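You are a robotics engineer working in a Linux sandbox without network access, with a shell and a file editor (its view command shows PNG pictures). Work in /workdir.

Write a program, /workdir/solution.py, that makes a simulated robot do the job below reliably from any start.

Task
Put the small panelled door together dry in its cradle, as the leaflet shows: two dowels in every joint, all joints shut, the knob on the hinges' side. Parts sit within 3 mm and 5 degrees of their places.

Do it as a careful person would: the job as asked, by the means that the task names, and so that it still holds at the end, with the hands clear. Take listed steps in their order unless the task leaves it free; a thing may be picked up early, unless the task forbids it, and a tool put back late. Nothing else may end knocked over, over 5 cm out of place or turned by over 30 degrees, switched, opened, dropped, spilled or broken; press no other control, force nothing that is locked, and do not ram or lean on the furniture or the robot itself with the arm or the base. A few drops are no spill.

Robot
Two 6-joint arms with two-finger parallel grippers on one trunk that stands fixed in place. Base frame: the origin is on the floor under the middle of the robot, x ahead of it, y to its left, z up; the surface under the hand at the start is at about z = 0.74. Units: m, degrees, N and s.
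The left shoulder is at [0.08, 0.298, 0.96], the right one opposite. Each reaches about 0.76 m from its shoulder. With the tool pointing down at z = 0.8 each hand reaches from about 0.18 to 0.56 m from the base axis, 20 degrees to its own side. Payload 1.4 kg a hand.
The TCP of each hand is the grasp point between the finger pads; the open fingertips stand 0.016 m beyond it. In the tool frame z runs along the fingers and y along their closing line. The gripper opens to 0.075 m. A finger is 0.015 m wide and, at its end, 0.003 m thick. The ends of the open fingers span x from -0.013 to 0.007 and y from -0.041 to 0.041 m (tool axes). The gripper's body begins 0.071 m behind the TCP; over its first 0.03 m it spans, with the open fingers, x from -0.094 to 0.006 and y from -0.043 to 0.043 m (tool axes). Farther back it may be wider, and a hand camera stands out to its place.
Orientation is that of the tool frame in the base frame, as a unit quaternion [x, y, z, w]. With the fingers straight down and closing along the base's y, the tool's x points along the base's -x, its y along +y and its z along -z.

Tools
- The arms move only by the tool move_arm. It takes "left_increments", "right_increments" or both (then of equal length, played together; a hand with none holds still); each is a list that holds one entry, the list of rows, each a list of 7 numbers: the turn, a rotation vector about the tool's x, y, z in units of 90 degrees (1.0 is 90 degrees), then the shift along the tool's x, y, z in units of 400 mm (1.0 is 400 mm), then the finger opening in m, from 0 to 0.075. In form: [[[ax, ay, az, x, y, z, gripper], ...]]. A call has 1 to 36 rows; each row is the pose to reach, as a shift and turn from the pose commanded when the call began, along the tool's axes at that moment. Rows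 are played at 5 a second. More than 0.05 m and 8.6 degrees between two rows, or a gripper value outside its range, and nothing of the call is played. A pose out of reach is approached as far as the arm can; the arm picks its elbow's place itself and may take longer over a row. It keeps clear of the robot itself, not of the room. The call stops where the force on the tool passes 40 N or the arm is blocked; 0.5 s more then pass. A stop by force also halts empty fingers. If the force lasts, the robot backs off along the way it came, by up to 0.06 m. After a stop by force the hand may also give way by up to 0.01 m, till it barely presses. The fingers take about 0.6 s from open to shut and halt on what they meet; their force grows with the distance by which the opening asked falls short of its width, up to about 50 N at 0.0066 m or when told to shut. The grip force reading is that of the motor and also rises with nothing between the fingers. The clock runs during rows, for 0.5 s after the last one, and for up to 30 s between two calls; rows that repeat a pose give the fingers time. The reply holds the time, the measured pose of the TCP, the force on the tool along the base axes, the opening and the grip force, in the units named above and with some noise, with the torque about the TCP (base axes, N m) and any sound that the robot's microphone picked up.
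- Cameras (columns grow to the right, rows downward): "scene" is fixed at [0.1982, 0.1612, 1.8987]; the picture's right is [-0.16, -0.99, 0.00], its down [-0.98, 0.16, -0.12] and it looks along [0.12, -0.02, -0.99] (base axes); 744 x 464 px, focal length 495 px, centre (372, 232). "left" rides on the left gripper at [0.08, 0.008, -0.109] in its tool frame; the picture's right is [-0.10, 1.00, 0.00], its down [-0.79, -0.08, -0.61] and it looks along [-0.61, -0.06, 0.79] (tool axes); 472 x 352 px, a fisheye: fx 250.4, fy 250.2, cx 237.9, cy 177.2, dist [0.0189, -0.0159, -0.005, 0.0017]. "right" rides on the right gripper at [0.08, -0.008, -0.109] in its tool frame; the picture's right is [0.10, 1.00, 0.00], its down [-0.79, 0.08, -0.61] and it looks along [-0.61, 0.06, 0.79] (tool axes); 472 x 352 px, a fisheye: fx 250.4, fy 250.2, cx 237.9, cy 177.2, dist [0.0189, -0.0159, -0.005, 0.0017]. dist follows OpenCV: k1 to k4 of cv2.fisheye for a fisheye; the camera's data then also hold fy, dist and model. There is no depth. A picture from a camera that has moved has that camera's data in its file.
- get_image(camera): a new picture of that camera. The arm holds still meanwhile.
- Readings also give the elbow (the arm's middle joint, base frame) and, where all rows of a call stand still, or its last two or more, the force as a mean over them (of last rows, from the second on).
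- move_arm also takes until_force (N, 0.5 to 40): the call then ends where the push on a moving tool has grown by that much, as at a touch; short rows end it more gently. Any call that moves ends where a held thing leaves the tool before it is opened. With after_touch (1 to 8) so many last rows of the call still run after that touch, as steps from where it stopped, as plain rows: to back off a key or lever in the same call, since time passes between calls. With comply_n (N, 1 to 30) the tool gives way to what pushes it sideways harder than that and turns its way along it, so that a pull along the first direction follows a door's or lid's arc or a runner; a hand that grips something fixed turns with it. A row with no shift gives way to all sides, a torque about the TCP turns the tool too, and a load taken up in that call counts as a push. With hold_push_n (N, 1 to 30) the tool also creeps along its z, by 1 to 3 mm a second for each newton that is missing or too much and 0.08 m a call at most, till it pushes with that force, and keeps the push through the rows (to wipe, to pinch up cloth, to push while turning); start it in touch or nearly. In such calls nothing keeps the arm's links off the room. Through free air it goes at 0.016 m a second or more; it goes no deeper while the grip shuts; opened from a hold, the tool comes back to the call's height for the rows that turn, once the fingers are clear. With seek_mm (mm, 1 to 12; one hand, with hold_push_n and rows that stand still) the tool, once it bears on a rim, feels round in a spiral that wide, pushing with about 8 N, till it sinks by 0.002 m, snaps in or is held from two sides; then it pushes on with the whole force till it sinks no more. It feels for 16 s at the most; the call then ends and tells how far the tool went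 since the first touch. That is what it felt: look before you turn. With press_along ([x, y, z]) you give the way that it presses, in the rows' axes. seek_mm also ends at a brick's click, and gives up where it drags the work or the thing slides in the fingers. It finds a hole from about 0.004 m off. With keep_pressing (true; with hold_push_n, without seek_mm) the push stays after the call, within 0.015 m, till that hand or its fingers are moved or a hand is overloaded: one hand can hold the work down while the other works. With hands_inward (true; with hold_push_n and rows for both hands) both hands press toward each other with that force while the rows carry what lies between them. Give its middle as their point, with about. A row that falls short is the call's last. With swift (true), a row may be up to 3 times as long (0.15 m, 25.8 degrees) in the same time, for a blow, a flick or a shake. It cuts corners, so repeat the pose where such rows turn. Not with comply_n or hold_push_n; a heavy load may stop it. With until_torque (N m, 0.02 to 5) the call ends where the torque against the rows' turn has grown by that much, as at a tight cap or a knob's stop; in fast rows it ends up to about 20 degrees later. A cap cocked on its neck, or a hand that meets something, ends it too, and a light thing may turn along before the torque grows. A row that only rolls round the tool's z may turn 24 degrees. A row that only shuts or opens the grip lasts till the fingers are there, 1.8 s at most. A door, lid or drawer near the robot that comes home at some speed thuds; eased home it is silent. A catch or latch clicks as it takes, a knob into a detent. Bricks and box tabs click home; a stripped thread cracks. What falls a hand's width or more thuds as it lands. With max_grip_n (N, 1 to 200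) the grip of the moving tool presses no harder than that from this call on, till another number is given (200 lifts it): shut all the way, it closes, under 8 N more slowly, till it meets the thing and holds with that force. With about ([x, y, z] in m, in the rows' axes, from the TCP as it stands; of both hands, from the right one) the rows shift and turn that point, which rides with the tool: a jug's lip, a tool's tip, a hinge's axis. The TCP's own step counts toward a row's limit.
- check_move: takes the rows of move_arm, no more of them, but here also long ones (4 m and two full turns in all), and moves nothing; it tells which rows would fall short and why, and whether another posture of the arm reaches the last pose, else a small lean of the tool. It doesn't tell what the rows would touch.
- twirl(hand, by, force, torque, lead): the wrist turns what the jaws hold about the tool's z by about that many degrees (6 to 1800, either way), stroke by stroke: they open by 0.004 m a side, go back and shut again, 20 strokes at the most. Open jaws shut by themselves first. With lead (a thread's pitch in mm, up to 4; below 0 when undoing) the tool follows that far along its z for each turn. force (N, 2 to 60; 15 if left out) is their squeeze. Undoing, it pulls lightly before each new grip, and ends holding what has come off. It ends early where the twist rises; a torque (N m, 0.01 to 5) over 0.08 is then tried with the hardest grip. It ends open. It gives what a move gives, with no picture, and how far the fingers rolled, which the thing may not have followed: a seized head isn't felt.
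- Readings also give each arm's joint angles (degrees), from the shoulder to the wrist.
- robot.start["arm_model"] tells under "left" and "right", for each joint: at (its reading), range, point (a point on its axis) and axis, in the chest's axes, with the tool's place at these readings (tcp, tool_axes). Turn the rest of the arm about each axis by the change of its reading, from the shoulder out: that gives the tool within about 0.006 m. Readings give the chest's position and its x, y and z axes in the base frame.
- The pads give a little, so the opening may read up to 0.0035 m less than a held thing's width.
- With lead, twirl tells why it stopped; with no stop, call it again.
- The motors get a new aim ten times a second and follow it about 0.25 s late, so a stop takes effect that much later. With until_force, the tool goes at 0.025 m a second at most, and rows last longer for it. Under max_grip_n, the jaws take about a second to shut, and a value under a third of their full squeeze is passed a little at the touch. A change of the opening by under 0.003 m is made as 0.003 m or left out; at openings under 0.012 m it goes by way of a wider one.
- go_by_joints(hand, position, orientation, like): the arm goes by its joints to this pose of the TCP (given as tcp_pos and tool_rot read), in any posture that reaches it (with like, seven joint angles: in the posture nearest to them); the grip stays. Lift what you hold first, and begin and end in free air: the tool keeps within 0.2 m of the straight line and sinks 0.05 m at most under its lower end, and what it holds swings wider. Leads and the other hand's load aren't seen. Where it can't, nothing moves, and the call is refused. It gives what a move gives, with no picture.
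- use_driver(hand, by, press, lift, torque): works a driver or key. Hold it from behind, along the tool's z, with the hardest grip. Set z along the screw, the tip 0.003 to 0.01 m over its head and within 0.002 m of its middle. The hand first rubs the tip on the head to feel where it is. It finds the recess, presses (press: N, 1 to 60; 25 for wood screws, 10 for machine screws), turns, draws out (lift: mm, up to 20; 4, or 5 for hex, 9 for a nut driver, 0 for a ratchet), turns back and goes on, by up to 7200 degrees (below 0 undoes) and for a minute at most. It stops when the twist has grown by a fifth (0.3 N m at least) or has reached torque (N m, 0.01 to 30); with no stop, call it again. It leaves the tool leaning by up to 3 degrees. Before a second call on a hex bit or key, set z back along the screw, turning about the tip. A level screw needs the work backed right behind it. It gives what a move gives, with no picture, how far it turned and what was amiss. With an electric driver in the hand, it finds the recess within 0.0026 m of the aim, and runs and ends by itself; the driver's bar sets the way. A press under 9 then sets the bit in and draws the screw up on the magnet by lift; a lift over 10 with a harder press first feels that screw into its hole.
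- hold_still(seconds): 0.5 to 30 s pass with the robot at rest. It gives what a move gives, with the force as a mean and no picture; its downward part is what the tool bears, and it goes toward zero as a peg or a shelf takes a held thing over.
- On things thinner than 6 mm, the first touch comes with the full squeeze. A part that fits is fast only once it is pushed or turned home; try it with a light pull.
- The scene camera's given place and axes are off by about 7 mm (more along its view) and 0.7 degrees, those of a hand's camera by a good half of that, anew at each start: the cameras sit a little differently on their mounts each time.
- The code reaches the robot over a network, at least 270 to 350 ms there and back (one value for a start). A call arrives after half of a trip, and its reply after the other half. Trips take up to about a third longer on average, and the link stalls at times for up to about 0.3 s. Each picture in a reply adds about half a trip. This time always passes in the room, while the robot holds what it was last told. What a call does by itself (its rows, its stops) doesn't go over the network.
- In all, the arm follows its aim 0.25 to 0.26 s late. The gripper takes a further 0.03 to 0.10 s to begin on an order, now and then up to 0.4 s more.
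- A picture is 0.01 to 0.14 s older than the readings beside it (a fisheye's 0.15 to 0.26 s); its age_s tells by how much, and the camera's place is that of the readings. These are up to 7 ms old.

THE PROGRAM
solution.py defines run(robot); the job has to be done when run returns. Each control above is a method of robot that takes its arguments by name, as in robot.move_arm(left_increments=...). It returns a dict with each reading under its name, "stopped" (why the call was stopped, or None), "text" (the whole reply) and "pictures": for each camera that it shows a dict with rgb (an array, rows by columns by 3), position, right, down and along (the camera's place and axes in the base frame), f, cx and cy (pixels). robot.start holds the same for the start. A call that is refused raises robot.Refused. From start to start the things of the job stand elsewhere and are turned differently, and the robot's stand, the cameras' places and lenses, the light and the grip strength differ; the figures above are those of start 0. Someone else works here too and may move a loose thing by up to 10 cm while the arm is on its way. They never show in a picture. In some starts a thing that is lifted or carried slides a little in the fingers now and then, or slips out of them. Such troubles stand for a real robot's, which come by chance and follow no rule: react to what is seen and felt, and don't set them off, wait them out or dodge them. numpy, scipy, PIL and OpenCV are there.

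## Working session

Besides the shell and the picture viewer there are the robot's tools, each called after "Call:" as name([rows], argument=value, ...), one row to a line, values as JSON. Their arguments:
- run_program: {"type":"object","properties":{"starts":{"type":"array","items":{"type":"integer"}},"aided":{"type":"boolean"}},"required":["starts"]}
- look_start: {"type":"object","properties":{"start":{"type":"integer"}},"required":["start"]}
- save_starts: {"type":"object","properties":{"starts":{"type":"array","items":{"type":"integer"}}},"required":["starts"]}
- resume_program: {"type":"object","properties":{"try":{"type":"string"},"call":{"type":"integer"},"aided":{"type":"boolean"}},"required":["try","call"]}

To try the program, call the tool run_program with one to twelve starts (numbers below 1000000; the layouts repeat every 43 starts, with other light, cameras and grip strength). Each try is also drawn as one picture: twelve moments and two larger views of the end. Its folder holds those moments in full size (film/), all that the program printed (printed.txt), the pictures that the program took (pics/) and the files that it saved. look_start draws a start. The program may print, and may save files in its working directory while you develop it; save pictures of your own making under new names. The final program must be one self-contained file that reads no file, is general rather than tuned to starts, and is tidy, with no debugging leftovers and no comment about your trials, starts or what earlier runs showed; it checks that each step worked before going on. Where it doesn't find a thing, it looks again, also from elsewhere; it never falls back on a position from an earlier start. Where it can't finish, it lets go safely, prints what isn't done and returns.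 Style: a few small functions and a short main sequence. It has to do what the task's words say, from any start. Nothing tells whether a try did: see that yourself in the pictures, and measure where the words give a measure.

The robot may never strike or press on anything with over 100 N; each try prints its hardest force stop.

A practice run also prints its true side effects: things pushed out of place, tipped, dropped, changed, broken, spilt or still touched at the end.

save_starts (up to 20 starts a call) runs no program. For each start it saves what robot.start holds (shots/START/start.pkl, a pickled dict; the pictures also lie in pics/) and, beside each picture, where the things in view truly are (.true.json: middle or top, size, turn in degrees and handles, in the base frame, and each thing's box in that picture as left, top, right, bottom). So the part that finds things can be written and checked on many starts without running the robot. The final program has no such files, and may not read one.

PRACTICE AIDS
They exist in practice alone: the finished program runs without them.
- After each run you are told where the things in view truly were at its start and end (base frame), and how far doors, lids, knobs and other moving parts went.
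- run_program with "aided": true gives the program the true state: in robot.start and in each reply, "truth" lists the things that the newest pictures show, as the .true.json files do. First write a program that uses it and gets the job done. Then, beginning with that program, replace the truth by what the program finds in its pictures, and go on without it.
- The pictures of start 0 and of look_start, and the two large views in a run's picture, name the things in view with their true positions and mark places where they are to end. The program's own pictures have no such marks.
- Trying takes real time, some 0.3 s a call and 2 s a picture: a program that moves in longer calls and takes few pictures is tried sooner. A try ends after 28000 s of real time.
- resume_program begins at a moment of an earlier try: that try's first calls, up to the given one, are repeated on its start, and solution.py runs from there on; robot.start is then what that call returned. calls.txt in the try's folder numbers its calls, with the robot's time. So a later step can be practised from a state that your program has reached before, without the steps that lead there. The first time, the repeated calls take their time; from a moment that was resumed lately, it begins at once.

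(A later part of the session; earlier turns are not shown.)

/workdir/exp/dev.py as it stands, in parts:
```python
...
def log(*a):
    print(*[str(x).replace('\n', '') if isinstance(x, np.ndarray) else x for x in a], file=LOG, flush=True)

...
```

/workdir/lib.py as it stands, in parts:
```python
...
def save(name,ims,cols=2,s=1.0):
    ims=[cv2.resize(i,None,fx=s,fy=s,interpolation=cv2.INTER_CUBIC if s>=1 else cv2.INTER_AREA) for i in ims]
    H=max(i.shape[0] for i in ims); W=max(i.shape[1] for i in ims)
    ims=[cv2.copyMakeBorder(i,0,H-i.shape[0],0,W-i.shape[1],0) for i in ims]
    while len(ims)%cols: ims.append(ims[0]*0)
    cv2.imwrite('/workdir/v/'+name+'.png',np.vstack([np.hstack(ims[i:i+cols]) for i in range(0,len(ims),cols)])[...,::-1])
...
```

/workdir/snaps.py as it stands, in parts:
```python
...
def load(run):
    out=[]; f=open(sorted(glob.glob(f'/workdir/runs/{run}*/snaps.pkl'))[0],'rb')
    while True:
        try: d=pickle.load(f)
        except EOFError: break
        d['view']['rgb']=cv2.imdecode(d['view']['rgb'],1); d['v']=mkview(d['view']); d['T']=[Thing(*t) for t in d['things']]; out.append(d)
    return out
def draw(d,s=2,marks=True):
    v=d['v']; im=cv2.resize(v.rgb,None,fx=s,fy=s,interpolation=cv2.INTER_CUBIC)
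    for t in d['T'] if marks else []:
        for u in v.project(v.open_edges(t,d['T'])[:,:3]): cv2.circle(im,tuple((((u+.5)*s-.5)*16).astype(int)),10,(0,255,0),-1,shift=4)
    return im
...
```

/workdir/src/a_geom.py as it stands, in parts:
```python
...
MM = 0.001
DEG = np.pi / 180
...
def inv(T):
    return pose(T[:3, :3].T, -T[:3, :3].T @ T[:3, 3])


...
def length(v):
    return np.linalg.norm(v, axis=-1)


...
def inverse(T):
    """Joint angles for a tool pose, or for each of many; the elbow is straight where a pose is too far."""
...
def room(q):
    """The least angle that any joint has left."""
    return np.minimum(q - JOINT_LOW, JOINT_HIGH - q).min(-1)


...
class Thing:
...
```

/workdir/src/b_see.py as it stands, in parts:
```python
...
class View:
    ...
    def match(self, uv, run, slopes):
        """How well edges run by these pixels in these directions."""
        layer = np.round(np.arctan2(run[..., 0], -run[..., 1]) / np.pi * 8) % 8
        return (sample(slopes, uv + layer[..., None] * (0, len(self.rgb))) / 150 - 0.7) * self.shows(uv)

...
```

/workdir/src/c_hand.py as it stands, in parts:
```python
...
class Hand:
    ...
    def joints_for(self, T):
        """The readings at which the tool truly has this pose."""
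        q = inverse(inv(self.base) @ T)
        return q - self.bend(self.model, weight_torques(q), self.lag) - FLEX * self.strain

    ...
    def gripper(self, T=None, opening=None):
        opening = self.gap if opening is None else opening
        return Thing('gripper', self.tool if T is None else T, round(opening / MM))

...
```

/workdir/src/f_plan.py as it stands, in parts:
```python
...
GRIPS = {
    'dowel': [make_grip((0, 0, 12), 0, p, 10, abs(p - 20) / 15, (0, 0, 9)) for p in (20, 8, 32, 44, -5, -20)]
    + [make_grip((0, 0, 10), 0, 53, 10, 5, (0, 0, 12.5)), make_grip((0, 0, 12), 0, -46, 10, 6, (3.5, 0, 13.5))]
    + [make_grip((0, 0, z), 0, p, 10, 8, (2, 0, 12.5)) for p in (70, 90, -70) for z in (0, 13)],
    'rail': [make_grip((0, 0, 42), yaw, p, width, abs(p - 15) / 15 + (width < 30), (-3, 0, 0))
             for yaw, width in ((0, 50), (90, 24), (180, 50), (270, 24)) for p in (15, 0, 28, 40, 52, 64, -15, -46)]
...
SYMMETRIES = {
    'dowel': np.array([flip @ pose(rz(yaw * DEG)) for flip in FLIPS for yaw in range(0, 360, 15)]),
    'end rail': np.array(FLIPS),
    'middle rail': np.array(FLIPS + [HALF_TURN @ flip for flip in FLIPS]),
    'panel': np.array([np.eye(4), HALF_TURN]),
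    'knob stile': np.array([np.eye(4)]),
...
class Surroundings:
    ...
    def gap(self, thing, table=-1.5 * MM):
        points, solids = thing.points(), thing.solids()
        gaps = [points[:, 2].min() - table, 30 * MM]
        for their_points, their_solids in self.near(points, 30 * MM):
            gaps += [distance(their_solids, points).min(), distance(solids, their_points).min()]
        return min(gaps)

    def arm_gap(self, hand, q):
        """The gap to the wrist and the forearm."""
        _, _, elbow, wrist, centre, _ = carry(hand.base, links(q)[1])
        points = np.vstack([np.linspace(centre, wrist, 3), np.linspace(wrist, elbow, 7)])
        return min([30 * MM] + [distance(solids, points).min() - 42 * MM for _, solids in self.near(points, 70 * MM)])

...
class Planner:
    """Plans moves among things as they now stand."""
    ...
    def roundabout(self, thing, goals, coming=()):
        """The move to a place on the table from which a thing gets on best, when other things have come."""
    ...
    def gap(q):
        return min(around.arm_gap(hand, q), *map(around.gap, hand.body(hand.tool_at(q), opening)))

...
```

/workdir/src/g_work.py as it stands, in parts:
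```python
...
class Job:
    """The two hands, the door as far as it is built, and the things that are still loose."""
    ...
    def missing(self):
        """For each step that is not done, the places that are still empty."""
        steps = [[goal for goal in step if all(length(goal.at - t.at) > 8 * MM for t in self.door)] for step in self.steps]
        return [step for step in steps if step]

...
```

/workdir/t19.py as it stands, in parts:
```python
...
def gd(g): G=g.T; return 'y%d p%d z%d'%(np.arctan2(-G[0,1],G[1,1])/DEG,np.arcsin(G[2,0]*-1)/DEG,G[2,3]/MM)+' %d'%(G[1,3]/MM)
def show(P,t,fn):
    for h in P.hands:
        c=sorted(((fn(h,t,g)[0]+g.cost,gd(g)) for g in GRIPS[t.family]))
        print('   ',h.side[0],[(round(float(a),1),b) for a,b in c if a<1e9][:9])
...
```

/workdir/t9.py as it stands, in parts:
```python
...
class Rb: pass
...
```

View /workdir/runs/039_start18/film.png

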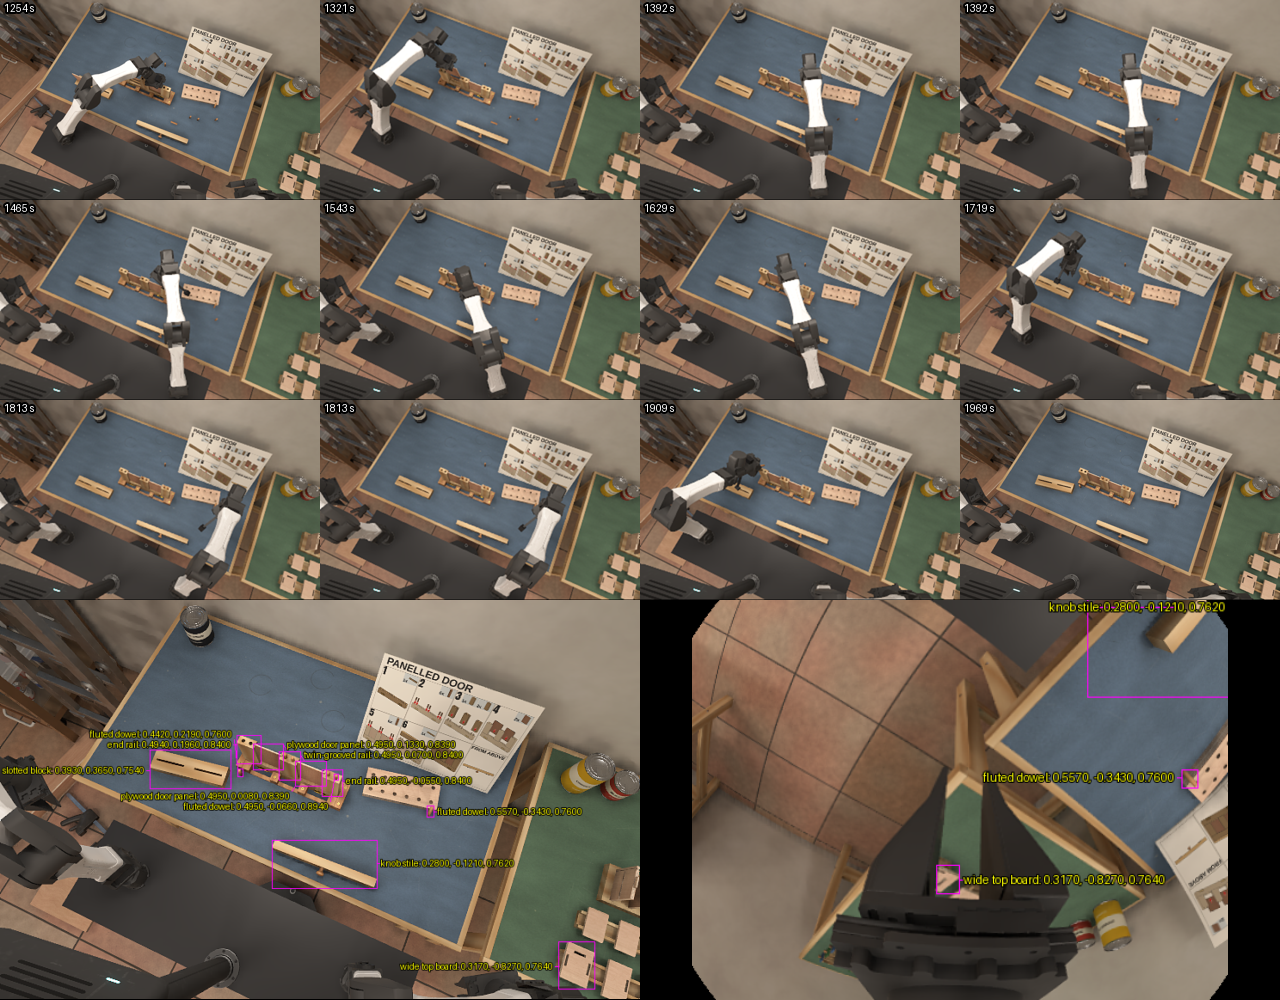

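```bash
cd /workdir && awk '/^MOVE @904/,0' runs/039_start18/log.txt | grep -v -e '^   !!' -e 'route' | cut -c1-200 | head -70; awk '/^MOVE @748/,/checkpoint 826/' runs/039_start18/log.txt | grep -e '^  press' -e MOVE | cut -c1-200; grep -h '!! 93[67]' runs/039_start18/log.txt | head -2; tail -22 runs/039_start18/calls.txt | cut -c1-200
```

```text
MOVE @904 left dowel [186.  -42.6  20.4] yaw -50 pitch 53 -> [  0. 136. 155.] yaw -15 pitch 53 cost 13.7
  hover [ 1.9  0.6  0.2  0.  -0.   0.1] 0.87 48
      steer 45.40279427310978 [-3.1  0.2 -6.8] [-0.   0.1  0.8  0.  -0.1  0. ]
      steer 39.40279427310978 [-1.3 -0.4 -1.1] [-0.  -0.   0.1  0.2 -0.1  0.1]
      steer 28.935196182073184 [ 0.6 -1.5  2.2] [-0.1 -0.5  0.7 -0.7  0.1  0. ]
      steer 18.467598091036592 [ 0.6 -0.7  3.1] [-0.  -0.1 -0.3  0.1 -0.2 -0.1]
      steer 8.0 [-0.6  0.3 -1.5] [ 0.  -0.7  1.8 -1.2 -0.   0.1]
      steer 4 [-0.7 -0.4  1.1] [-0.  -0.7  1.1 -0.5 -0.1 -0. ]
      steer 1.5 [ 1.3 -0.2  1.5] [ 0.   0.8 -1.8  0.9 -0.1  0.1]
      steer 0 [-1.   0.1 -2.2] [-0.  -0.4  1.2 -0.7 -0.   0. ]
  shut 8.4 [-0.9 -0.  -2.2 -0.2 -0.4 -0.1]
  load [-0.1 -0.1 -1.  -0.1  0.2 -0. ] 0.86 28 slid [-0.  -1.1  0.1] 0.86 
  load [ 0.   0.2  0.7  0.  -0.3  0. ] 0.19 32 slid [ 0.  -2.9  0. ] 0.25 SLID
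  locate [ 1.5 -1.5  0.2 -0.1 -0.3 -0.3] 0.71 777
  load [ 0.   0.1 -0.   0.   0.   0. ] 0.27 33 slid [-0.   3.8 -0. ] 0.27 
  seat [ 0.4  0.1 -0. ] 0.8 149
      steer 19 [-0.4 -0.6 -1.3] [-0.3  0.2 -0.2  0.4  0.4  0.1]
      steer 14 [-0.5  0.4  1.3] [-0.1 -0.1 -0.4  0.7  0.4  0.1]
      steer 10 [-0.3 -0.2 -0.9] [ 0.1  0.   0.3 -0.3 -0.2  0.1]
      steer 7 [-0.6 -0.2 -0.6] [ 0.  -0.1  0.3 -0.2 -0.1  0.1]
  locate [ 1.3 -1.5  0.4  0.  -0.2 -0.2] 0.65 823
  load [ 0.  0. -0.  0.  0.  0.] 0.27 33 slid [0.  0.  0.2] 0.27 
  seat [ 0.8 -0.  -0.1] 0.79 148
      steer 5 [ 0.  -0.4 -0.5] [ 0.1  0.1 -0.  -0.  -0.2  0. ]
      steer 3.5 [0.2 0.1 0.5] [ 0.1  0.  -0.2  0.2 -0.2  0. ]
      steer 2 [ 0.1  0.1 -0.5] [ 0.1  0.1 -0.  -0.  -0.2  0. ]
      steer 0.5 [ 0.3 -0.1 -0.2] [ 0.1  0.2 -0.3  0.3 -0.2  0.1]
      steer -1.5 [ 0.  -0.3 -0.7] [-0.  -0.   0.5 -0.7 -0.1 -0.1]
      steer -4 [0.3 0.6 0.3] [ 0.1 -0.1  0.2 -0.3 -0.1 -0.1]
  press 7 0 [-10.4   3.4   2.6] [0.7 2.6 0. ] [ 1.7 -0.1  3.4]
  press 16 12 [11.   1.1  5.1] [ 0.4 -2.9 -0.4] [-0.9 -0.1 -0.9]
  press 19 12 [-5.4  4.8  1.5] [ 0.7  0.6 -0. ] [-1.8  0.7  1. ]
  press 22 12 [0.7 4.2 4.2] [ 0.3 -1.1  0.1] [-1.6  0.   1.2]
  press 25 12 [-0.5  4.6  5.5] [ 0.2 -1.3  0.3] [-3.1  0.5  1.1]
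  press 28 12 [ 4.2  8.2 10.9] [ 1.1 -2.6  2.1] [-3.4  0.   2.5]
  press 28 12 [-6.8  7.2  3.8] [1.2 0.4 2.3] [-2.6  0.   0.5]
  press 28 12 [-234.8   45.2 -121.3] [ 9.4 48.1 -0.1] [ 1.2  0.3 -0.4]
  press 8 0 [ -56.1   13.5 -154.1] [2.  9.  0.3] [-4.7  0.4  4. ]
  press 0 0 [ -51.8   12.4 -160.8] [1.7 7.8 0.2] [-19.2   3.3  26.5]
  trouble in a move: the left arm was stopped: stopped in row 1 (left hand): the force on the tool passed its limit at 64 N (the readings are from after the stop); the commanded pose is now the measur
TROUBLE the left arm was stopped: stopped in row 1 (left hand): the force on the tool passed its limit at 64 N (the readings are from after the stop); the commanded pose is now the measured one @ 945
END [['dowel', 'dowel'], ['knob stile']]
MOVE @748 right dowel [-125.9 -231.8    4.6] yaw 90 pitch -37 -> [  0.  11. 155.] yaw 45 pitch 53 cost 12.7
  press 7 0 [ 0.1  0.9 17.7] [ 0.1 -0.2  0.2] [0.3 0.1 6.5]
  press 13 12 [ 3.   2.8 13.9] [ 0.6 -0.9 -1. ] [-1.2  0.4 -0.4]
  press 16 12 [-5.3 -1.5  4.8] [-0.7  0.4 -0. ] [ 0.   0.4 -0.2]
  press 19 12 [-2.5 -1.1 -1.2] [-0.4 -0.2 -0.5] [-0.8  0.  -1.2]
  press 22 12 [-1.4  1.3  0.5] [ 0.4 -1.3  0. ] [-2.1 -0.8  0.7]
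  press 8 0 [1.3 3.6 2.8] [-0.1 -1.1  0.4] [1.2 1.7 9.7]
  press 0 0 [-1.7  0.4 -0.2] [-0.4  0.3  0.4] [ 0.5  0.7 -0.7]
MOVE @786 right dowel [ -14.4 -445.5   20.6] yaw -9 pitch 32 -> [  0. -11. 155.] yaw 45 pitch 32 cost 5.0
  press 7 0 [-2.5 -1.3 16.6] [-0.5  0.7  0.1] [0.4 0.5 7.5]
  press 13 12 [-2.2 -0.7 10.5] [-1.   0.2 -0.4] [-3.3 -3.4 11. ]
  press 16 12 [-2.3 -0.2  2. ] [-0.9  0.3 -0.3] [-0.1 -1.2 14.1]
  press 19 12 [ 0.4  1.9 -1.4] [ 0.  -0.3 -0.6] [-0.4  0.2 -0.2]
  press 22 12 [ 0.5  1.  -2.8] [ 0.1 -0.7 -0.8] [0.2 1.4 0.9]
  press 25 12 [ 0.8  0.2 -3.2] [ 0.1 -0.9 -1. ] [-0.3  0.1  1.8]
  press 8 0 [ 1.1  0.9 -2.2] [-0.2 -0.8  0.1] [ 0.   0.7 10.8]
  press 0 0 [-0.   0.  -3.4] [-0.4 -0.4  0.2] [-0.7 -0.1  2.8]
   !! 936 time: 1921.4 left_tcp_pos: [0.4973, 0.2132, 0.9077] left_tool_rot: [0.104, 0.889, -0.066, 0.441] left_wrist_force: [-0.9, -0.1, -0.9] left_torque: [-0.01, -0.06, 0.03] left_opening: 0.0086 left_grasp_force: 54.3 left_joint angles: [9.7, 10.1, 0.0, 125.3, -8.2, 85.7, -1.5] left_elbow: [0.125, 0.2889,
   !! 937 time: 1927.6 left_tcp_pos: [0.4828, 0.2166, 0.9053] left_tool_rot: [0.1, 0.903, -0.065, 0.413] left_wrist_force: [-1.8, 0.7, 1.0] left_torque: [-0.04, -0.11, -0.02] left_opening: 0.0084 left_grasp_force: 53.8 left_joint angles: [9.6, 8.5, 0.0, 125.2, -3.0, 85.7, -1.1] left_elbow: [0.118, 0.2901, 1.2
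926 1904.7 s move_arm
927 1906.0 s move_arm
928 1906.3 s get_image
929 1908.0 s move_arm
930 1909.3 s move_arm
931 1910.6 s move_arm
932 1911.9 s move_arm
933 1913.2 s move_arm
934 1914.5 s move_arm
935 1916.6 s move_arm
936 1921.4 s move_arm
937 1927.6 s move_arm
938 1933.4 s move_arm
939 1939.7 s move_arm
940 1943.4 s move_arm
941 1947.3 s move_arm
942 1953.2 s move_arm
943 1958.9 s move_arm
944 1960.8 s move_arm
945 1961.9 s move_arm
946 1964.8 s move_arm
947 1969.1 s move_arm
```

```bash
cd /workdir && cat t22.py snaps.py; python t22.py 039_start18 | tail -12; ls runs/039_start18 runs/039_start18/film
```

```text
from snaps import *
S=load(sys.argv[1]); idx=list(map(int,sys.argv[2:]))
if not idx: print([(i,d['tag'],d['call']) for i,d in enumerate(S)][-14:])
else: save('m',[draw(S[k],2) for k in idx],2,0.75)
from lib import *
def load(run):
    out=[]; f=open(sorted(glob.glob(f'/workdir/runs/{run}*/snaps.pkl'))[0],'rb')
    while True:
        try: d=pickle.load(f)
        except EOFError: break
        d['view']['rgb']=cv2.imdecode(d['view']['rgb'],1); d['v']=mkview(d['view']); d['T']=[Thing(*t) for t in d['things']]; out.append(d)
    return out
def draw(d,s=2,marks=True):
    v=d['v']; im=cv2.resize(v.rgb,None,fx=s,fy=s,interpolation=cv2.INTER_CUBIC)
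    for t in d['T'] if marks else []:
        for u in v.project(v.open_edges(t,d['T'])[:,:3]): cv2.circle(im,tuple((((u+.5)*s-.5)*16).astype(int)),10,(0,255,0),-1,shift=4)
    return im
if __name__=='__main__':
    S=load(sys.argv[1])
    if len(sys.argv)==2: print([(i,d['tag'],d['call']) for i,d in enumerate(S)])
    else: save('m',[draw(S[abs(int(k))],2,k[0]!='-')[:480,270:670] for k in sys.argv[2:]],3)
[(57, 'survey', 897), (58, 'survey', 897), (59, 'survey', 897), (60, 'survey', 897), (61, 'survey', 897), (62, 'door', 904), (63, 'door', 904), (64, 'hover', 908), (65, 'load', 918), (66, 'load', 921), (67, 'load', 923), (68, 'goal', 923), (69, 'load', 928), (70, 'goal', 928)]
runs/039_start18:
calls.txt
film
film.png
log.txt
pics
printed.txt
snaps.pkl
solution.py
state_667.pkl
state_712.pkl
state_748.pkl
state_786.pkl
state_826.pkl
state_897.pkl

runs/039_start18/film:
00_1254s.png
01_1321s.png
02_1392s.png
03_1392s.png
04_1465s.png
05_1543s.png
06_1629s.png
07_1719s.png
08_1813s.png
09_1813s.png
10_1909s.png
11_1969s.png
```

```bash
cd /workdir && python - <<'E'
from snaps import *
S=load('039_start18')
ims=[]
for k,m in ((65,0),(65,1),(66,0),(66,1),(69,0),(70,1)):
    ims.append(draw(S[k],4,m)[330:830,720:1220])
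save('m',ims,3,0.8)
E
```

```text
(no output)
```

View /workdir/v/m.png

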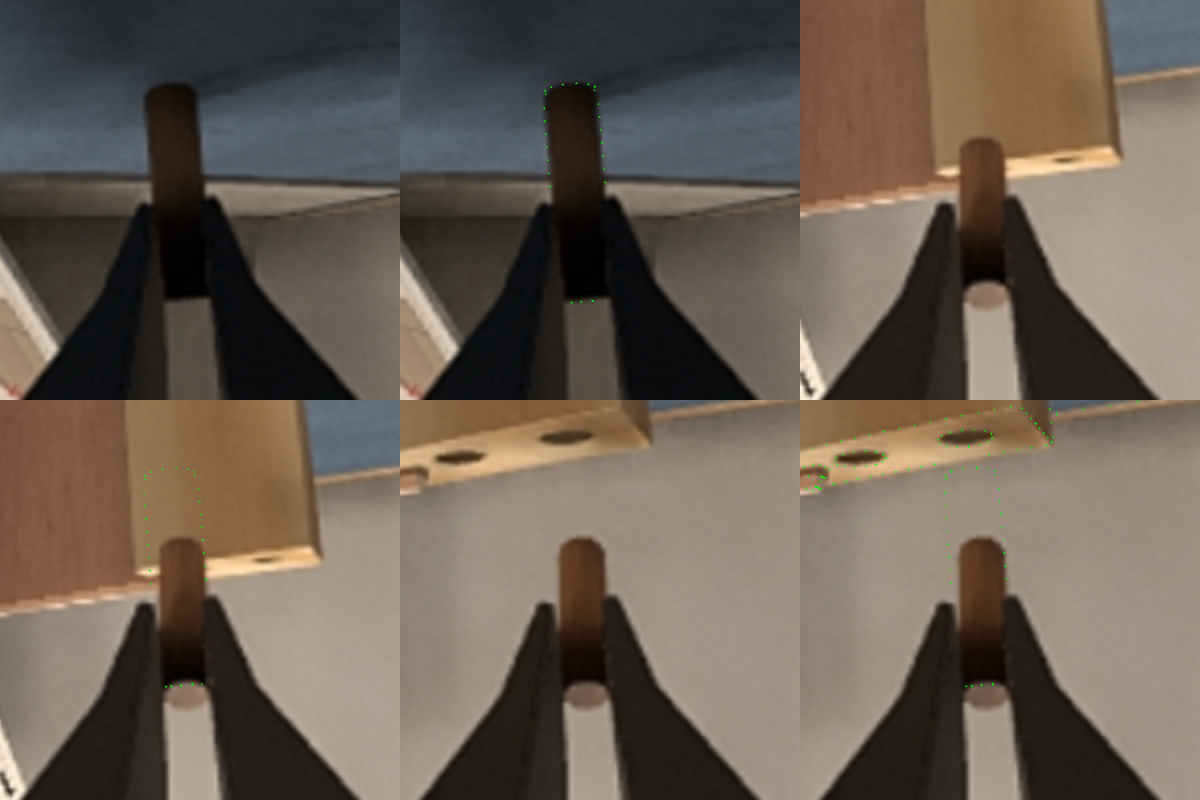

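```bash
cd /workdir && awk '/^MOVE @904/,0' runs/039_start18/log.txt | grep -e 'route' | cut -c1-250 | head; sed -n '/^91[6-9] /p;/^92[0-3] /p' runs/039_start18/calls.txt; python - <<'E'
import glob,re,numpy as np
D={}
for f in glob.glob('/workdir/runs/03[569]*/log.txt'):
    kind=None
    for l in open(f):
        m=re.match(r'MOVE @\d+ \w+ (.*?) \[.*pitch (-?\d+) ->.*pitch (-?\d+)',l)
        if m: kind=m[1].split()[-1]; n=0; info=(f[14:25],l[:9],m[2],m[3])
        m=re.match(r'\s+load \[(.*?)\] ([\d.]+) (\d+) slid \[(.*?)\] ([\d.]+) (SLID)?',l)
        if m and kind:
            n+=1
            if n==2: D.setdefault(kind,[]).append((float(m[5] if m[6] else m[2]),info,m[4] if m[6] else ''))
for k,v in D.items():
    v.sort(); print(k,len(v),np.percentile([x[0] for x in v],[5,25,50]),v[:5]); print('   slid',[x[2] for x in v if x[2]])
E
```

```text
    route 0 [ 0.  11.6] [10. 20. 30. 40. 40. 40. 20. 30. 50. 70. 80. 80. 80. 80. 80.] least 21
    route 0.06 [ 0.  11.6] [ 0. 10. 30. 40. 50. 60. 60. 60. 60. 60. 80. 90. 90. 90. 80.] least 19
    route 0.12 [ 0.  11.6] [  0.   0.   0.   0.   0.  20.  70.  80.  90.  90.  90.  90. 100. 100. 100.] least 24
    route 0.18 [ 0.  11.6] [  0.   0.   0.   0.   0.   0.   0.   0.  90. 100. 100. 100. 110. 110. 110.] least 23
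    route 0 [70.4  0. ] [ 0. 50. 50. 50. 40. 40. 40. 30. 30. 30. 30. 30. 20. 10.  0.  0.  0.  0.  0.  0.  0.  0.  0.  0.  0.  0.  0.  0.  0.  0.  0.] least 19
    route 0.06 [70.4  0. ] [60. 70. 70. 70. 60. 60. 60. 60. 50. 40. 30. 20. 20.  0.  0.  0.  0.  0.  0.  0.  0.  0.  0.  0.  0.  0.  0.  0.  0.  0.  0.] least 21
    route 0.12 [70.4  0. ] [70. 70. 80. 80. 80. 80. 70. 60. 50. 30. 20. 30. 30. 30. 30. 20.  0.  0.  0.  0.  0.  0.  0.  0.  0.  0.  0.  0.  0.  0.  0.] least 19
    route 0.18 [70.4  0. ] [70. 80. 90. 90. 90. 80. 60. 60. 60. 60. 50. 50. 40.  0.  0.  0.  0.  0.  0.  0.  0.  0.  0.  0.  0.  0.  0.  0.  0.  0.  0.] least 23
    route 0 [0. 0.] [0. 0. 0. 0. 0. 0. 0. 0.] least 21
    route 0 [166.5   0. ] [0. 0. 0. 0. 0. 0. 0. 0. 0. 0. 0. 0. 0. 0. 0. 0. 0. 0. 0. 0. 0. 0.] least 30
916 1888.4 s move_arm
917 1890.0 s move_arm
918 1890.4 s get_image
919 1893.3 s move_arm
920 1897.2 s move_arm
921 1897.6 s get_image
922 1899.7 s move_arm
923 1900.1 s get_image
dowel 78 [0.7185 0.8    0.855 ] [(0.25, ('039_start18', 'MOVE @904', '53', '53'), ' 0.  -2.9  0. '), (0.7, ('036_start2/', 'MOVE @656', '20', '20'), '0.  0.2 0.5'), (0.7, ('036_start2/', 'MOVE @694', '44', '44'), ''), (0.71, ('036_start2/', 'MOVE @276', '20', '20'), ''), (0.72, ('036_start5/', 'MOVE @766', '44', '44'), '')]
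   slid [' 0.  -2.9  0. ', '0.  0.2 0.5', '-0.1  0.2  0. ', ' 0.   8.4 -0. ', '-0.1  0.5  0.8', '-0.   0.4  0.5', '-0.1 -0.4 -0.3', '-0.1  0.3  0.7', '-0.1  0.5  1. ', '-0.1  0.2  0.8', '-0.2  0.5  1. ', '-0.1  0.2  0.5', ' 0.1 -0.1 -0.1', '-0.1  0.2  0.8', '0.  0.1 0.1', '-0.2  1.3  1.5', '-0.   0.2  0.5']
rail 22 [0.702 0.79  0.805] [(0.66, ('036_start7/', 'MOVE @485', '40', '40'), ''), (0.7, ('036_start2/', 'MOVE @364', '15', '15'), ''), (0.74, ('036_start12', 'MOVE @384', '40', '40'), ''), (0.77, ('036_start12', 'MOVE @320', '15', '15'), ''), (0.78, ('036_start18', 'MOVE @501', '15', '15'), '')]
   slid ['-0.3 -4.  -0.1', '-0.8 -0.  -0.5']
panel 13 [0.668 0.73  0.77 ] [(0.65, ('036_start18', 'MOVE @576', '32', '32'), ''), (0.68, ('036_start5/', 'MOVE @478', '24', '24'), ''), (0.73, ('036_start18', 'MOVE @684', '32', '32'), ''), (0.73, ('036_start5/', 'MOVE @441', '24', '24'), ''), (0.73, ('039_start18', 'MOVE @620', '32', '32'), '')]
   slid [' 0.3 -4.8 -2.3']
stile 2 [0.8955 0.9175 0.945 ] [(0.89, ('036_start2/', 'MOVE @939', '15', '15'), ''), (1.0, ('036_start8/', 'MOVE @926', '-0', '-0'), '')]
   slid []
```

```bash
cd /workdir && cat t19.py; cat lib.py; cat t9.py | head -50
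```

```text
from t9 import *
def setup(st):
    bench=pose(p=(*B[st][:2,3],.74)); H=hands_for(st,bench); T=things_for(st,bench)
    ks=[k for k in T if k.kind=='knob stile'][0]
    if (ks.T[0,0]>0)==(st in (3,5,11,12,14,30,37,39)): ks.T=ks.T@HALF_TURN
    ks.T[:3,3]+=ks.T[:3,0]*0.011
    return H,[k for k in T if k.kind!='hinge stile'],[*CRADLE,Thing('trunk',inv(bench))],bench
def gd(g): G=g.T; return 'y%d p%d z%d'%(np.arctan2(-G[0,1],G[1,1])/DEG,np.arcsin(G[2,0]*-1)/DEG,G[2,3]/MM)+' %d'%(G[1,3]/MM)
def show(P,t,fn):
    for h in P.hands:
        c=sorted(((fn(h,t,g)[0]+g.cost,gd(g)) for g in GRIPS[t.family]))
        print('   ',h.side[0],[(round(float(a),1),b) for a,b in c if a<1e9][:9])
if __name__=='__main__':
  for st in (3,26,32):
    H,T,F,b=setup(st); pp=[k for k in T if k.kind=='panel']; P=Planner(H,F+RAILS+pp)
    for k in pp: print(st,'panel',carry(b,k.at),'yaw %.0f'%(np.arctan2(k.T[1,0],k.T[0,0])/DEG)); show(P,k,P.take)
    for k in PANELS: print(st,'goal',k.at); show(P,k,P.put)
import glob,pickle,json,sys,time
for f in sorted(glob.glob('/workdir/src/[a-w]_*.py')): exec(compile(open(f).read(),f,'exec'))
np.set_printoptions(precision=2,suppress=True,linewidth=180)
def save(name,ims,cols=2,s=1.0):
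    ims=[cv2.resize(i,None,fx=s,fy=s,interpolation=cv2.INTER_CUBIC if s>=1 else cv2.INTER_AREA) for i in ims]
    H=max(i.shape[0] for i in ims); W=max(i.shape[1] for i in ims)
    ims=[cv2.copyMakeBorder(i,0,H-i.shape[0],0,W-i.shape[1],0) for i in ims]
    while len(ims)%cols: ims.append(ims[0]*0)
    cv2.imwrite('/workdir/v/'+name+'.png',np.vstack([np.hstack(ims[i:i+cols]) for i in range(0,len(ims),cols)])[...,::-1])
def mkview(d):
    v=View.__new__(View); v.__dict__=dict(d); v.gripper=d['gripper'] and Thing('gripper',*d['gripper']); return v
def overlay(v,things,s=2,col=(255,0,0),others=None):
    im=cv2.resize(v.rgb,None,fx=s,fy=s,interpolation=cv2.INTER_CUBIC)
    for t in things:
        e=v.open_edges(t,[o for o in (others or things) if o.kind!='gripper'])
        for u in v.project(carry(t.T,e[:,:3])): cv2.circle(im,tuple((((u+.5)*s-.5)*16).astype(int)),10,col,-1,shift=4)
    return im
UNIT=np.array([MM]*3+[DEG]*3)
def log(*a): print(*a)
def cut(v,point,r=60,s=3,things=(),others=None):
    u=v.project(np.array([point]))[0]
    if not v.shows(u): return None
    M=np.array([[s,0,(r-u[0])*s],[0,s,(r-u[1])*s]],float)
    im=cv2.warpAffine(v.rgb,M,(2*r*s,2*r*s),flags=cv2.INTER_CUBIC)
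    for t in things:
        for p in v.project(v.open_edges(t,[o for o in (others or things) if o.kind!='gripper'])[:,:3]): cv2.circle(im,tuple(((M@[*p,1])*16).astype(int)),10,(0,255,0),-1,shift=4)
    return im
def truth(st):
    return json.load(open(f'/workdir/shots/{st}/pics/000_scene.true.json'))['things']
def views_of(st):
    return [mkview(d) for d in pickle.load(open(f'/workdir/runs/019_start{st}/cal.pkl','rb'))['views']]
from lib import *
B=pickle.load(open('benches.pkl','rb'))
class Rb: pass
def hands_for(st,bench):
    rb=Rb(); rb.start=pickle.load(open(f'shots/{st}/start.pkl','rb')); H=[Hand(rb,s) for s in ('left','right')]
    for h in H: h.stand=inv(bench)@h.foot
    return H
def things_for(st,bench):
    out=[]
    for x in truth(st):
        kind={'fluted dowel':'dowel','twin-grooved rail':'middle rail','plywood door panel':'panel'}.get(x['name'],x['name'])
        if kind not in SHAPES: continue
        R=rz((x['yaw']-90)*DEG)@ry(x['tilt']*DEG) if kind!='dowel' else rz(x['yaw']*DEG)@ry(x['tilt']*DEG)
        T=inv(bench)@pose(R,x['centre']); out.append(Thing(kind,T))
    return out
def at(kind,y,z,R=np.eye(3)): return Thing(kind,pose(R,(0,y*MM,z*MM)))



def desc(m):
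    if m.hand is None: return '   ---      '
    G=m.grip.T; return '%s%4.1f p%+3.0f d%2.0f'%(m.hand.side[0].upper(),m.cost,np.arctan2(G[2,0]*-1,-G[2,2])/DEG,m.thing.shape.points[:,2].max()/MM-G[2,3]/MM)
if __name__=='__main__':
  for x,y,st in sorted((round(b[0,3],2),round(b[1,3],2),k) for k,b in B.items()):
    bench=pose(p=(*B[st][:2,3],.74)); H=hands_for(st,bench); T=things_for(st,bench); t=time.time()
    fixed=[*CRADLE,Thing('trunk',inv(bench))]
    big=[k for k in T if k.kind!='dowel']; o=[]
    P=Planner(H,fixed+big+D1)
    for g in RL: o+=[min((P.direct(k,g) for k in big if k.kind==g.kind),key=lambda m:m.cost)]
    o+=[max((min((P.direct(k,g) for g in RL if k.kind==g.kind),key=lambda m:m.cost) for k in big if 'rail' in k.kind),key=lambda m:m.cost)]
    big=[k for k in big if 'rail' not in k.kind]; P=Planner(H,fixed+big+RL)
    pp=[k for k in big if k.kind=='panel']
    o+=min(([P.direct(a,PN[0]),P.direct(b,PN[1])] for a,b in (pp,pp[::-1])),key=lambda l:min(l[0].cost,99)+min(l[1].cost,99))
    ks=[k for k in big if k.kind=='knob stile'][0]
    if (ks.T[0,0]>0)==(st in (3,5,11,12,14,30,37,39)): ks.T=ks.T@HALF_TURN
    o+=[Planner(H,fixed+[ks]+RL+PN+D2).direct(ks,KS)]
    print('%2d %.2f %5.2f'%(st,x,y),'|'.join(map(desc,o[1:])),'%.0fs'%(time.time()-t),flush=True)
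```

```bash
cd /workdir && python - <<'E'
import glob,re,numpy as np
np.set_printoptions(precision=1,suppress=True,linewidth=200)
D={}
for f in glob.glob('/workdir/runs/03[569]*/log.txt'):
    kind=None
    for l in open(f):
        m=re.match(r'MOVE @\d+ \w+ (.*?) \[.*pitch (-?\d+) ->.*\[(.*?)\].*pitch (-?\d+)',l)
        if m: kind=m[1].split()[-1]+m[3].split()[-1]
        m=re.match(r'\s+press (\d+) (\d+) \[(.*?)\]',l)
        if m and kind:
            v=np.array(m[3].split(),float)
            D.setdefault((kind,int(m[1])),[]).append((np.hypot(*v[:2]),v[2]))
for k in sorted(D):
    v=np.array(D[k]); print(k,len(v),'lat',np.percentile(v[:,0],[50,90,100]),'z',np.percentile(v[:,1],[0,10,50,90,100]))
E
```

```text
('dowel155.', 0) 29 lat [ 1.6  2.9 53.3] z [-160.8   -2.5   -0.4   21.6   24.3]
('dowel155.', 7) 34 lat [ 1.3  2.7 10.9] z [ 2.6 16.2 18.9 22.  23.1]
('dowel155.', 8) 21 lat [ 1.   2.3 57.7] z [-154.1   -2.2   -0.5    2.     2.8]
('dowel155.', 13) 32 lat [2.1 4.2 4.9] z [ 5.5  7.1 12.  22.5 23.4]
('dowel155.', 16) 33 lat [ 1.9  4.8 11.1] z [-0.3  0.6  4.8 23.  24. ]
('dowel155.', 19) 31 lat [1.5 3.4 7.2] z [-1.4 -0.2  1.6 23.1 23.9]
('dowel155.', 22) 15 lat [1.6 2.5 4.3] z [-2.8 -1.9  0.5  2.3  4.2]
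('dowel155.', 25) 11 lat [1.5 2.9 4.6] z [-4.3 -3.5 -2.4  3.1  5.5]
('dowel155.', 28) 6 lat [  5.4 124.5 239.1] z [-121.3  -59.     3.3    7.3   10.9]
('dowel45.', 0) 61 lat [0.9 1.7 2.1] z [-3.2 -2.3 -0.6  1.5 18.2]
('dowel45.', 7) 64 lat [1.3 2.  2.9] z [14.7 16.8 19.1 20.1 20.9]
('dowel45.', 8) 60 lat [1.9 2.8 4.1] z [-2.8 -2.  -0.2  1.5  4.1]
('dowel45.', 13) 64 lat [1.  2.4 4.4] z [ 6.5  9.7 13.4 16.1 19.6]
('dowel45.', 16) 65 lat [1.2 2.6 4.9] z [-0.3  1.2  7.8 11.4 12.6]
('dowel45.', 19) 63 lat [1.7 3.  5.1] z [-1.2 -0.1  2.6  5.9  7.8]
('dowel45.', 22) 56 lat [1.6 2.9 4.7] z [-2.3 -1.8  0.2  2.5  4.2]
('dowel45.', 25) 43 lat [1.4 2.6 4.3] z [-3.7 -2.7 -0.4  2.1  4.1]
('dowel45.', 28) 24 lat [1.9 2.8 3.5] z [-4.7 -3.3 -1.9  0.2  0.5]
('rail100.', 0) 27 lat [1.3 3.  4.5] z [-3.9 -0.6  0.1  1.2 18.4]
('rail100.', 7) 28 lat [0.8 1.5 2.4] z [ 1.3  1.8  5.1 19.6 21.6]
('rail100.', 8) 26 lat [1.7 3.2 5.5] z [-3.3 -0.1  0.7  1.3  1.7]
('rail100.', 12) 27 lat [1.3 1.9 4.8] z [0.4 0.9 1.5 2.1 2.9]
('rail100.', 13) 5 lat [1.9 4.8 5.8] z [ 2.4  3.   4.2 19.4 19.6]
('rail100.', 16) 29 lat [1.9 3.8 5.8] z [ 0.5  0.9  1.5  2.8 19.4]
('rail100.', 19) 15 lat [2.4 5.  5.9] z [ 1.1  1.7  2.7  3.3 19.1]
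('rail100.', 22) 11 lat [1.9 6.3 6.4] z [0.  1.2 2.2 3.3 3.5]
('rail100.', 25) 10 lat [2.  5.3 6.5] z [-2.3 -1.8  1.2  2.1  2.8]
('rail100.', 28) 8 lat [1.6 2.4 2.5] z [-5.7 -5.  -3.  -1.8 -1.4]
('stile177.5', 0) 2 lat [3.9 5.1 5.4] z [-3.2 -3.  -2.3 -1.6 -1.4]
('stile177.5', 7) 2 lat [1.9 2.2 2.2] z [6.  6.1 6.7 7.2 7.3]
('stile177.5', 8) 2 lat [5.  6.1 6.3] z [-3.1 -2.9 -2.1 -1.3 -1.1]
('stile177.5', 12) 2 lat [3.7 4.3 4.5] z [-0.4 -0.2  0.4  1.   1.1]
('stile177.5', 16) 2 lat [5.  6.  6.2] z [-2.4 -2.2 -1.2 -0.2  0. ]
('stile177.5', 19) 1 lat [4.1 4.1 4.1] z [-0.5 -0.5 -0.5 -0.5 -0.5]
```

```bash
cd /workdir && cat > t23.py <<'E'
from t19 import *
def job_from(run,call):
    S=pickle.load(open(f'/workdir/runs/{run}/state_{call}.pkl','rb'))
    rb=Rb(); rb.start=pickle.load(open('shots/0/start.pkl','rb')); job=Job(rb)
    for h,d in zip(job.hands,S['hands']):
        h.__dict__.update(d); h.load=d['load'] and Thing(*d['load'])
    job.door+=[min(sum(job.steps,[]),key=lambda g:length(g.at-T[:3,3])) for _,T,*_ in S['door']]; job.loose=[Thing(*t) for t in S['loose']]
    return job
if __name__=='__main__':
    job=job_from('039_start18',897)
    P=Planner(job.hands,job.things)
    for t in job.loose:
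        print(t.kind,t.at/MM,t.T[:3,2],t.T[:3,1])
        if t.kind=='dowel': show(P,t,P.take)
    d=[t for t in job.loose if t.kind=='dowel'][1]
    h=job.hands[1]
    for g in GRIPS['dowel']:
        poses=d.T@SYMMETRIES['dowel']@g.T; q=inverse(inv(h.base)@poses)-h.model[6:12]
        ok=(room(q)>2*DEG)&(poses[:,2,2]<-.4)&(abs(poses[:,2,1])<.4)
        print(gd(g),[(angles_(p),round(P.around(d).gap(h.gripper(p,.02))/MM,1),round(P.around(d).arm_gap(h,h.joints_for(p))/MM)) for p in poses[ok] for angles_ in [lambda T:(round(np.arctan2(-T[0,1],T[1,1])/DEG),round(np.arccos(-T[2,2])/DEG),round(T[2,1]/DEG))]])
E
python t23.py | cut -c1-420
```

```text
leaflet [ 197.61 -343.17   10.  ] [ 0. -0.  1.] [-0.02  1.    0.  ]
rack [  94.43 -312.86   11.  ] [ 0. -0.  1.] [-0.18  0.98  0.  ]
knob stile [-204.4  -190.18   22.5 ] [0. 0. 1.] [-0.04  1.   -0.  ]
stand [-120.81  290.28   14.  ] [-0. -0.  1.] [-0.  1.  0.]
dowel [186.   -42.58  20.41] [0. 0. 1.] [-0.08 -1.    0.  ]
    l [(10.4, 'y0 p53 z17 0')]
    r []
dowel [  62.12 -413.84   20.52] [0.41 0.1  0.91] [-0.23  0.97  0.  ]
    l []
    r [(4.7, 'y0 p32 z19 0'), (5.7, 'y0 p44 z18 0'), (7.5, 'y0 p53 z17 0'), (10.0, 'y0 p70 z19 0'), (15.8, 'y0 p-46 z18 0'), (16.0, 'y0 p70 z6 0')]
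y0 p20 z20 0 []
y0 p8 z20 0 []
y0 p32 z19 0 [((14, 7, 0), np.float64(2.5), 30), ((27, 10, 6), np.float64(0.8), 30), ((-29, 22, -17), np.float64(-1.6), 30), ((-14, 16, -12), np.float64(-0.6), 30), ((0, 10, -6), np.float64(1.1), 30)]
y0 p44 z18 0 [((14, 19, 0), np.float64(2.0), 30), ((27, 21, 6), np.float64(0.5), 30), ((41, 25, 12), np.float64(-1.6), 30), ((-44, 37, -21), np.float64(-3.5), 30), ((-29, 31, -17), np.float64(-2.7), 30), ((-14, 25, -12), np.float64(-1.0), 30), ((0, 21, -6), np.float64(0.6), 30)]
y0 p-5 z20 0 []
y0 p-20 z20 0 []
y0 p53 z17 0 [((14, 28, 0), np.float64(3.4), 30), ((27, 29, 6), np.float64(2.0), 30), ((41, 33, 12), np.float64(-0.7), 30), ((56, 38, 17), np.float64(-1.9), 30), ((-44, 44, -21), np.float64(-2.8), 30), ((-29, 38, -17), np.float64(-1.9), 30), ((-14, 33, -12), np.float64(-0.1), 30), ((0, 29, -6), np.float64(2.0), 30)]
y0 p-46 z18 0 [((-124, 32, -17), np.float64(1.4), 30)]
y0 p70 z6 0 [((14, 45, 0), np.float64(1.0), 30), ((27, 46, 6), np.float64(-1.3), 30), ((41, 49, 12), np.float64(-3.3), 30), ((56, 54, 17), np.float64(-4.8), 30), ((-44, 59, -21), np.float64(-10.9), 30), ((-29, 54, -17), np.float64(-4.1), 30), ((-14, 49, -12), np.float64(-2.5), 30), ((0, 46, -6), np.float64(-0.5), 30)]
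y0 p70 z19 0 [((14, 45, 0), np.float64(4.3), 30), ((27, 46, 6), np.float64(2.7), 30), ((41, 49, 12), np.float64(2.2), 30), ((56, 54, 17), np.float64(1.3), 30), ((-44, 59, -21), np.float64(0.6), 30), ((-29, 54, -17), np.float64(1.3), 30), ((-14, 49, -12), np.float64(2.2), 30), ((0, 46, -6), np.float64(2.5), 30)]
y0 p90 z2 0 [((14, 65, 0), np.float64(-26.4), 30), ((27, 66, 6), np.float64(-30.3), 30), ((0, 66, -6), np.float64(-30.3), 30)]
y0 p90 z15 0 [((14, 65, 0), np.float64(-14.6), 30), ((27, 66, 6), np.float64(-18.5), 30), ((0, 66, -6), np.float64(-18.5), 30)]
y0 p-70 z2 0 [((-124, 54, -17), np.float64(-15.6), 30)]
y0 p-70 z15 0 [((-124, 54, -17), np.float64(-3.8), 30)]
```

```bash
cd /workdir && cat > t24.py <<'E'
from t23 import *
for c in (826,897):
    job=job_from('039_start18',c)
    P=Planner(job.hands,job.things); goals=job.missing()[0]
    for t in job.loose:
        if t.kind=='dowel':
            print(t.at/MM,t.T[:3,2]); show(P,t,P.take); t0=time.time()
            m=P.roundabout(t,goals); print('  round',m.cost,m.hand and m.goal.at/MM,time.time()-t0)
    for g in goals: print('goal',g.at); show(P,g,P.put)
E
python t24.py | cut -c1-300; grep -h -e '^stock' runs/036_start18/log.txt | cut -c1-700
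```

```text
[185.49 -42.68  20.59] [0. 0. 1.]
    l []
    r []
  round inf None 13.802268266677856
[  63.4  -418.07    1.1 ] [-0.39  0.31  0.87]
    l []
    r []
  round inf None 13.602614164352417
goal [0.   0.11 0.15]
    l [(3.4, 'y0 p20 z20 0'), (4.3, 'y0 p8 z20 0'), (4.5, 'y0 p32 z19 0'), (5.1, 'y0 p-5 z20 0'), (5.8, 'y0 p44 z18 0'), (6.0, 'y0 p-20 z20 0'), (8.6, 'y0 p53 z17 0'), (9.3, 'y0 p-46 z18 0')]
    r [(8.4, 'y0 p53 z17 0'), (12.7, 'y0 p44 z18 0')]
goal [0.   0.14 0.15]
    l [(2.8, 'y0 p20 z20 0'), (3.3, 'y0 p8 z20 0'), (4.1, 'y0 p32 z19 0'), (5.0, 'y0 p-5 z20 0'), (5.2, 'y0 p44 z18 0'), (5.9, 'y0 p-20 z20 0'), (8.3, 'y0 p53 z17 0'), (9.2, 'y0 p-46 z18 0')]
    r [(8.4, 'y0 p53 z17 0')]
[186.   -42.58  20.41] [0. 0. 1.]
    l [(10.4, 'y0 p53 z17 0')]
    r []
  round 11.206765663654199 [-126.42  -72.06   20.  ] 6.681691408157349
[  62.12 -413.84   20.52] [0.41 0.1  0.91]
    l []
    r [(4.7, 'y0 p32 z19 0'), (5.7, 'y0 p44 z18 0'), (7.5, 'y0 p53 z17 0'), (10.0, 'y0 p70 z19 0'), (15.8, 'y0 p-46 z18 0'), (16.0, 'y0 p70 z6 0')]
  round 5.126026532148374 [-156.46    7.93   20.  ] 5.457306861877441
goal [0.   0.11 0.15]
    l [(3.4, 'y0 p20 z20 0'), (4.3, 'y0 p8 z20 0'), (4.5, 'y0 p32 z19 0'), (5.1, 'y0 p-5 z20 0'), (5.8, 'y0 p44 z18 0'), (6.0, 'y0 p-20 z20 0'), (8.6, 'y0 p53 z17 0'), (9.3, 'y0 p-46 z18 0')]
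    r [(8.4, 'y0 p53 z17 0'), (12.8, 'y0 p44 z18 0')]
goal [0.   0.14 0.15]
    l [(2.8, 'y0 p20 z20 0'), (3.3, 'y0 p8 z20 0'), (4.1, 'y0 p32 z19 0'), (5.0, 'y0 p-5 z20 0'), (5.2, 'y0 p44 z18 0'), (5.9, 'y0 p-20 z20 0'), (8.3, 'y0 p53 z17 0'), (9.2, 'y0 p-46 z18 0')]
    r [(8.4, 'y0 p53 z17 0')]
stock [('lea', 198, -343, 10), ('rac', 94, -313, 11), ('kno', -204, -190, 23), ('sta', -120, 290, 14), ('pan', -120, 230, 66), ('pan', -120, 350, 66), ('end', -161, 124, 55), ('end', -155, 452, 55), ('mid', 52, 472, 55), ('dow', -107, -401, 20), ('dow', -61, -305, 21), ('dow', -55, -351, 21), ('dow', -152, -118, 20), ('dow', -160, 21, 20), ('dow', -14, -446, 21), ('dow', -86, -79, 20), ('dow', 79, -146, 21), ('dow', 185, -43, 21), ('dow', 93, -503, 22), ('dow', 57, -412, 20, 12), ('dow', 59, -79, 5, 90)] 21 dowels 12
stock [('lea', 198, -343, 10), ('rac', 94, -313, 11), ('kno', -204, -190, 23), ('sta', -120, 290, 14), ('end', -161, 124, 55), ('end', -155, 452, 55), ('mid', 52, 472, 55), ('dow', -61, -305, 21), ('dow', -54, -351, 20), ('dow', -14, -446, 21), ('dow', 185, -43, 21), ('dow', 63, -418, 1, 30), ('dow', 59, -79, 5, 90), ('pan', -120, 230, 66), ('pan', -120, 349, 66)] 15 dowels 6
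stock [('lea', 198, -343, 10), ('rac', 94, -313, 11), ('kno', -204, -190, 22), ('sta', -121, 290, 14), ('dow', -61, -305, 20), ('dow', -54, -351, 20), ('dow', -14, -446, 21), ('dow', 186, -43, 20), ('dow', -126, -233, 5, 90), ('pan', -121, 350, 66), ('dow', 62, -414, 21, 26)] 11 dowels 6
stock [('lea', 198, -342, 10), ('rac', 94, -313, 11), ('kno', -204, -190, 23), ('sta', -121, 290, 14), ('dow', -61, -305, 20), ('dow', -54, -351, 20), ('dow', -14, -446, 20), ('dow', 186, -42, 20), ('dow', -126, -233, 5, 90), ('dow', 63, -414, 20, 27)] 10 dowels 6
```

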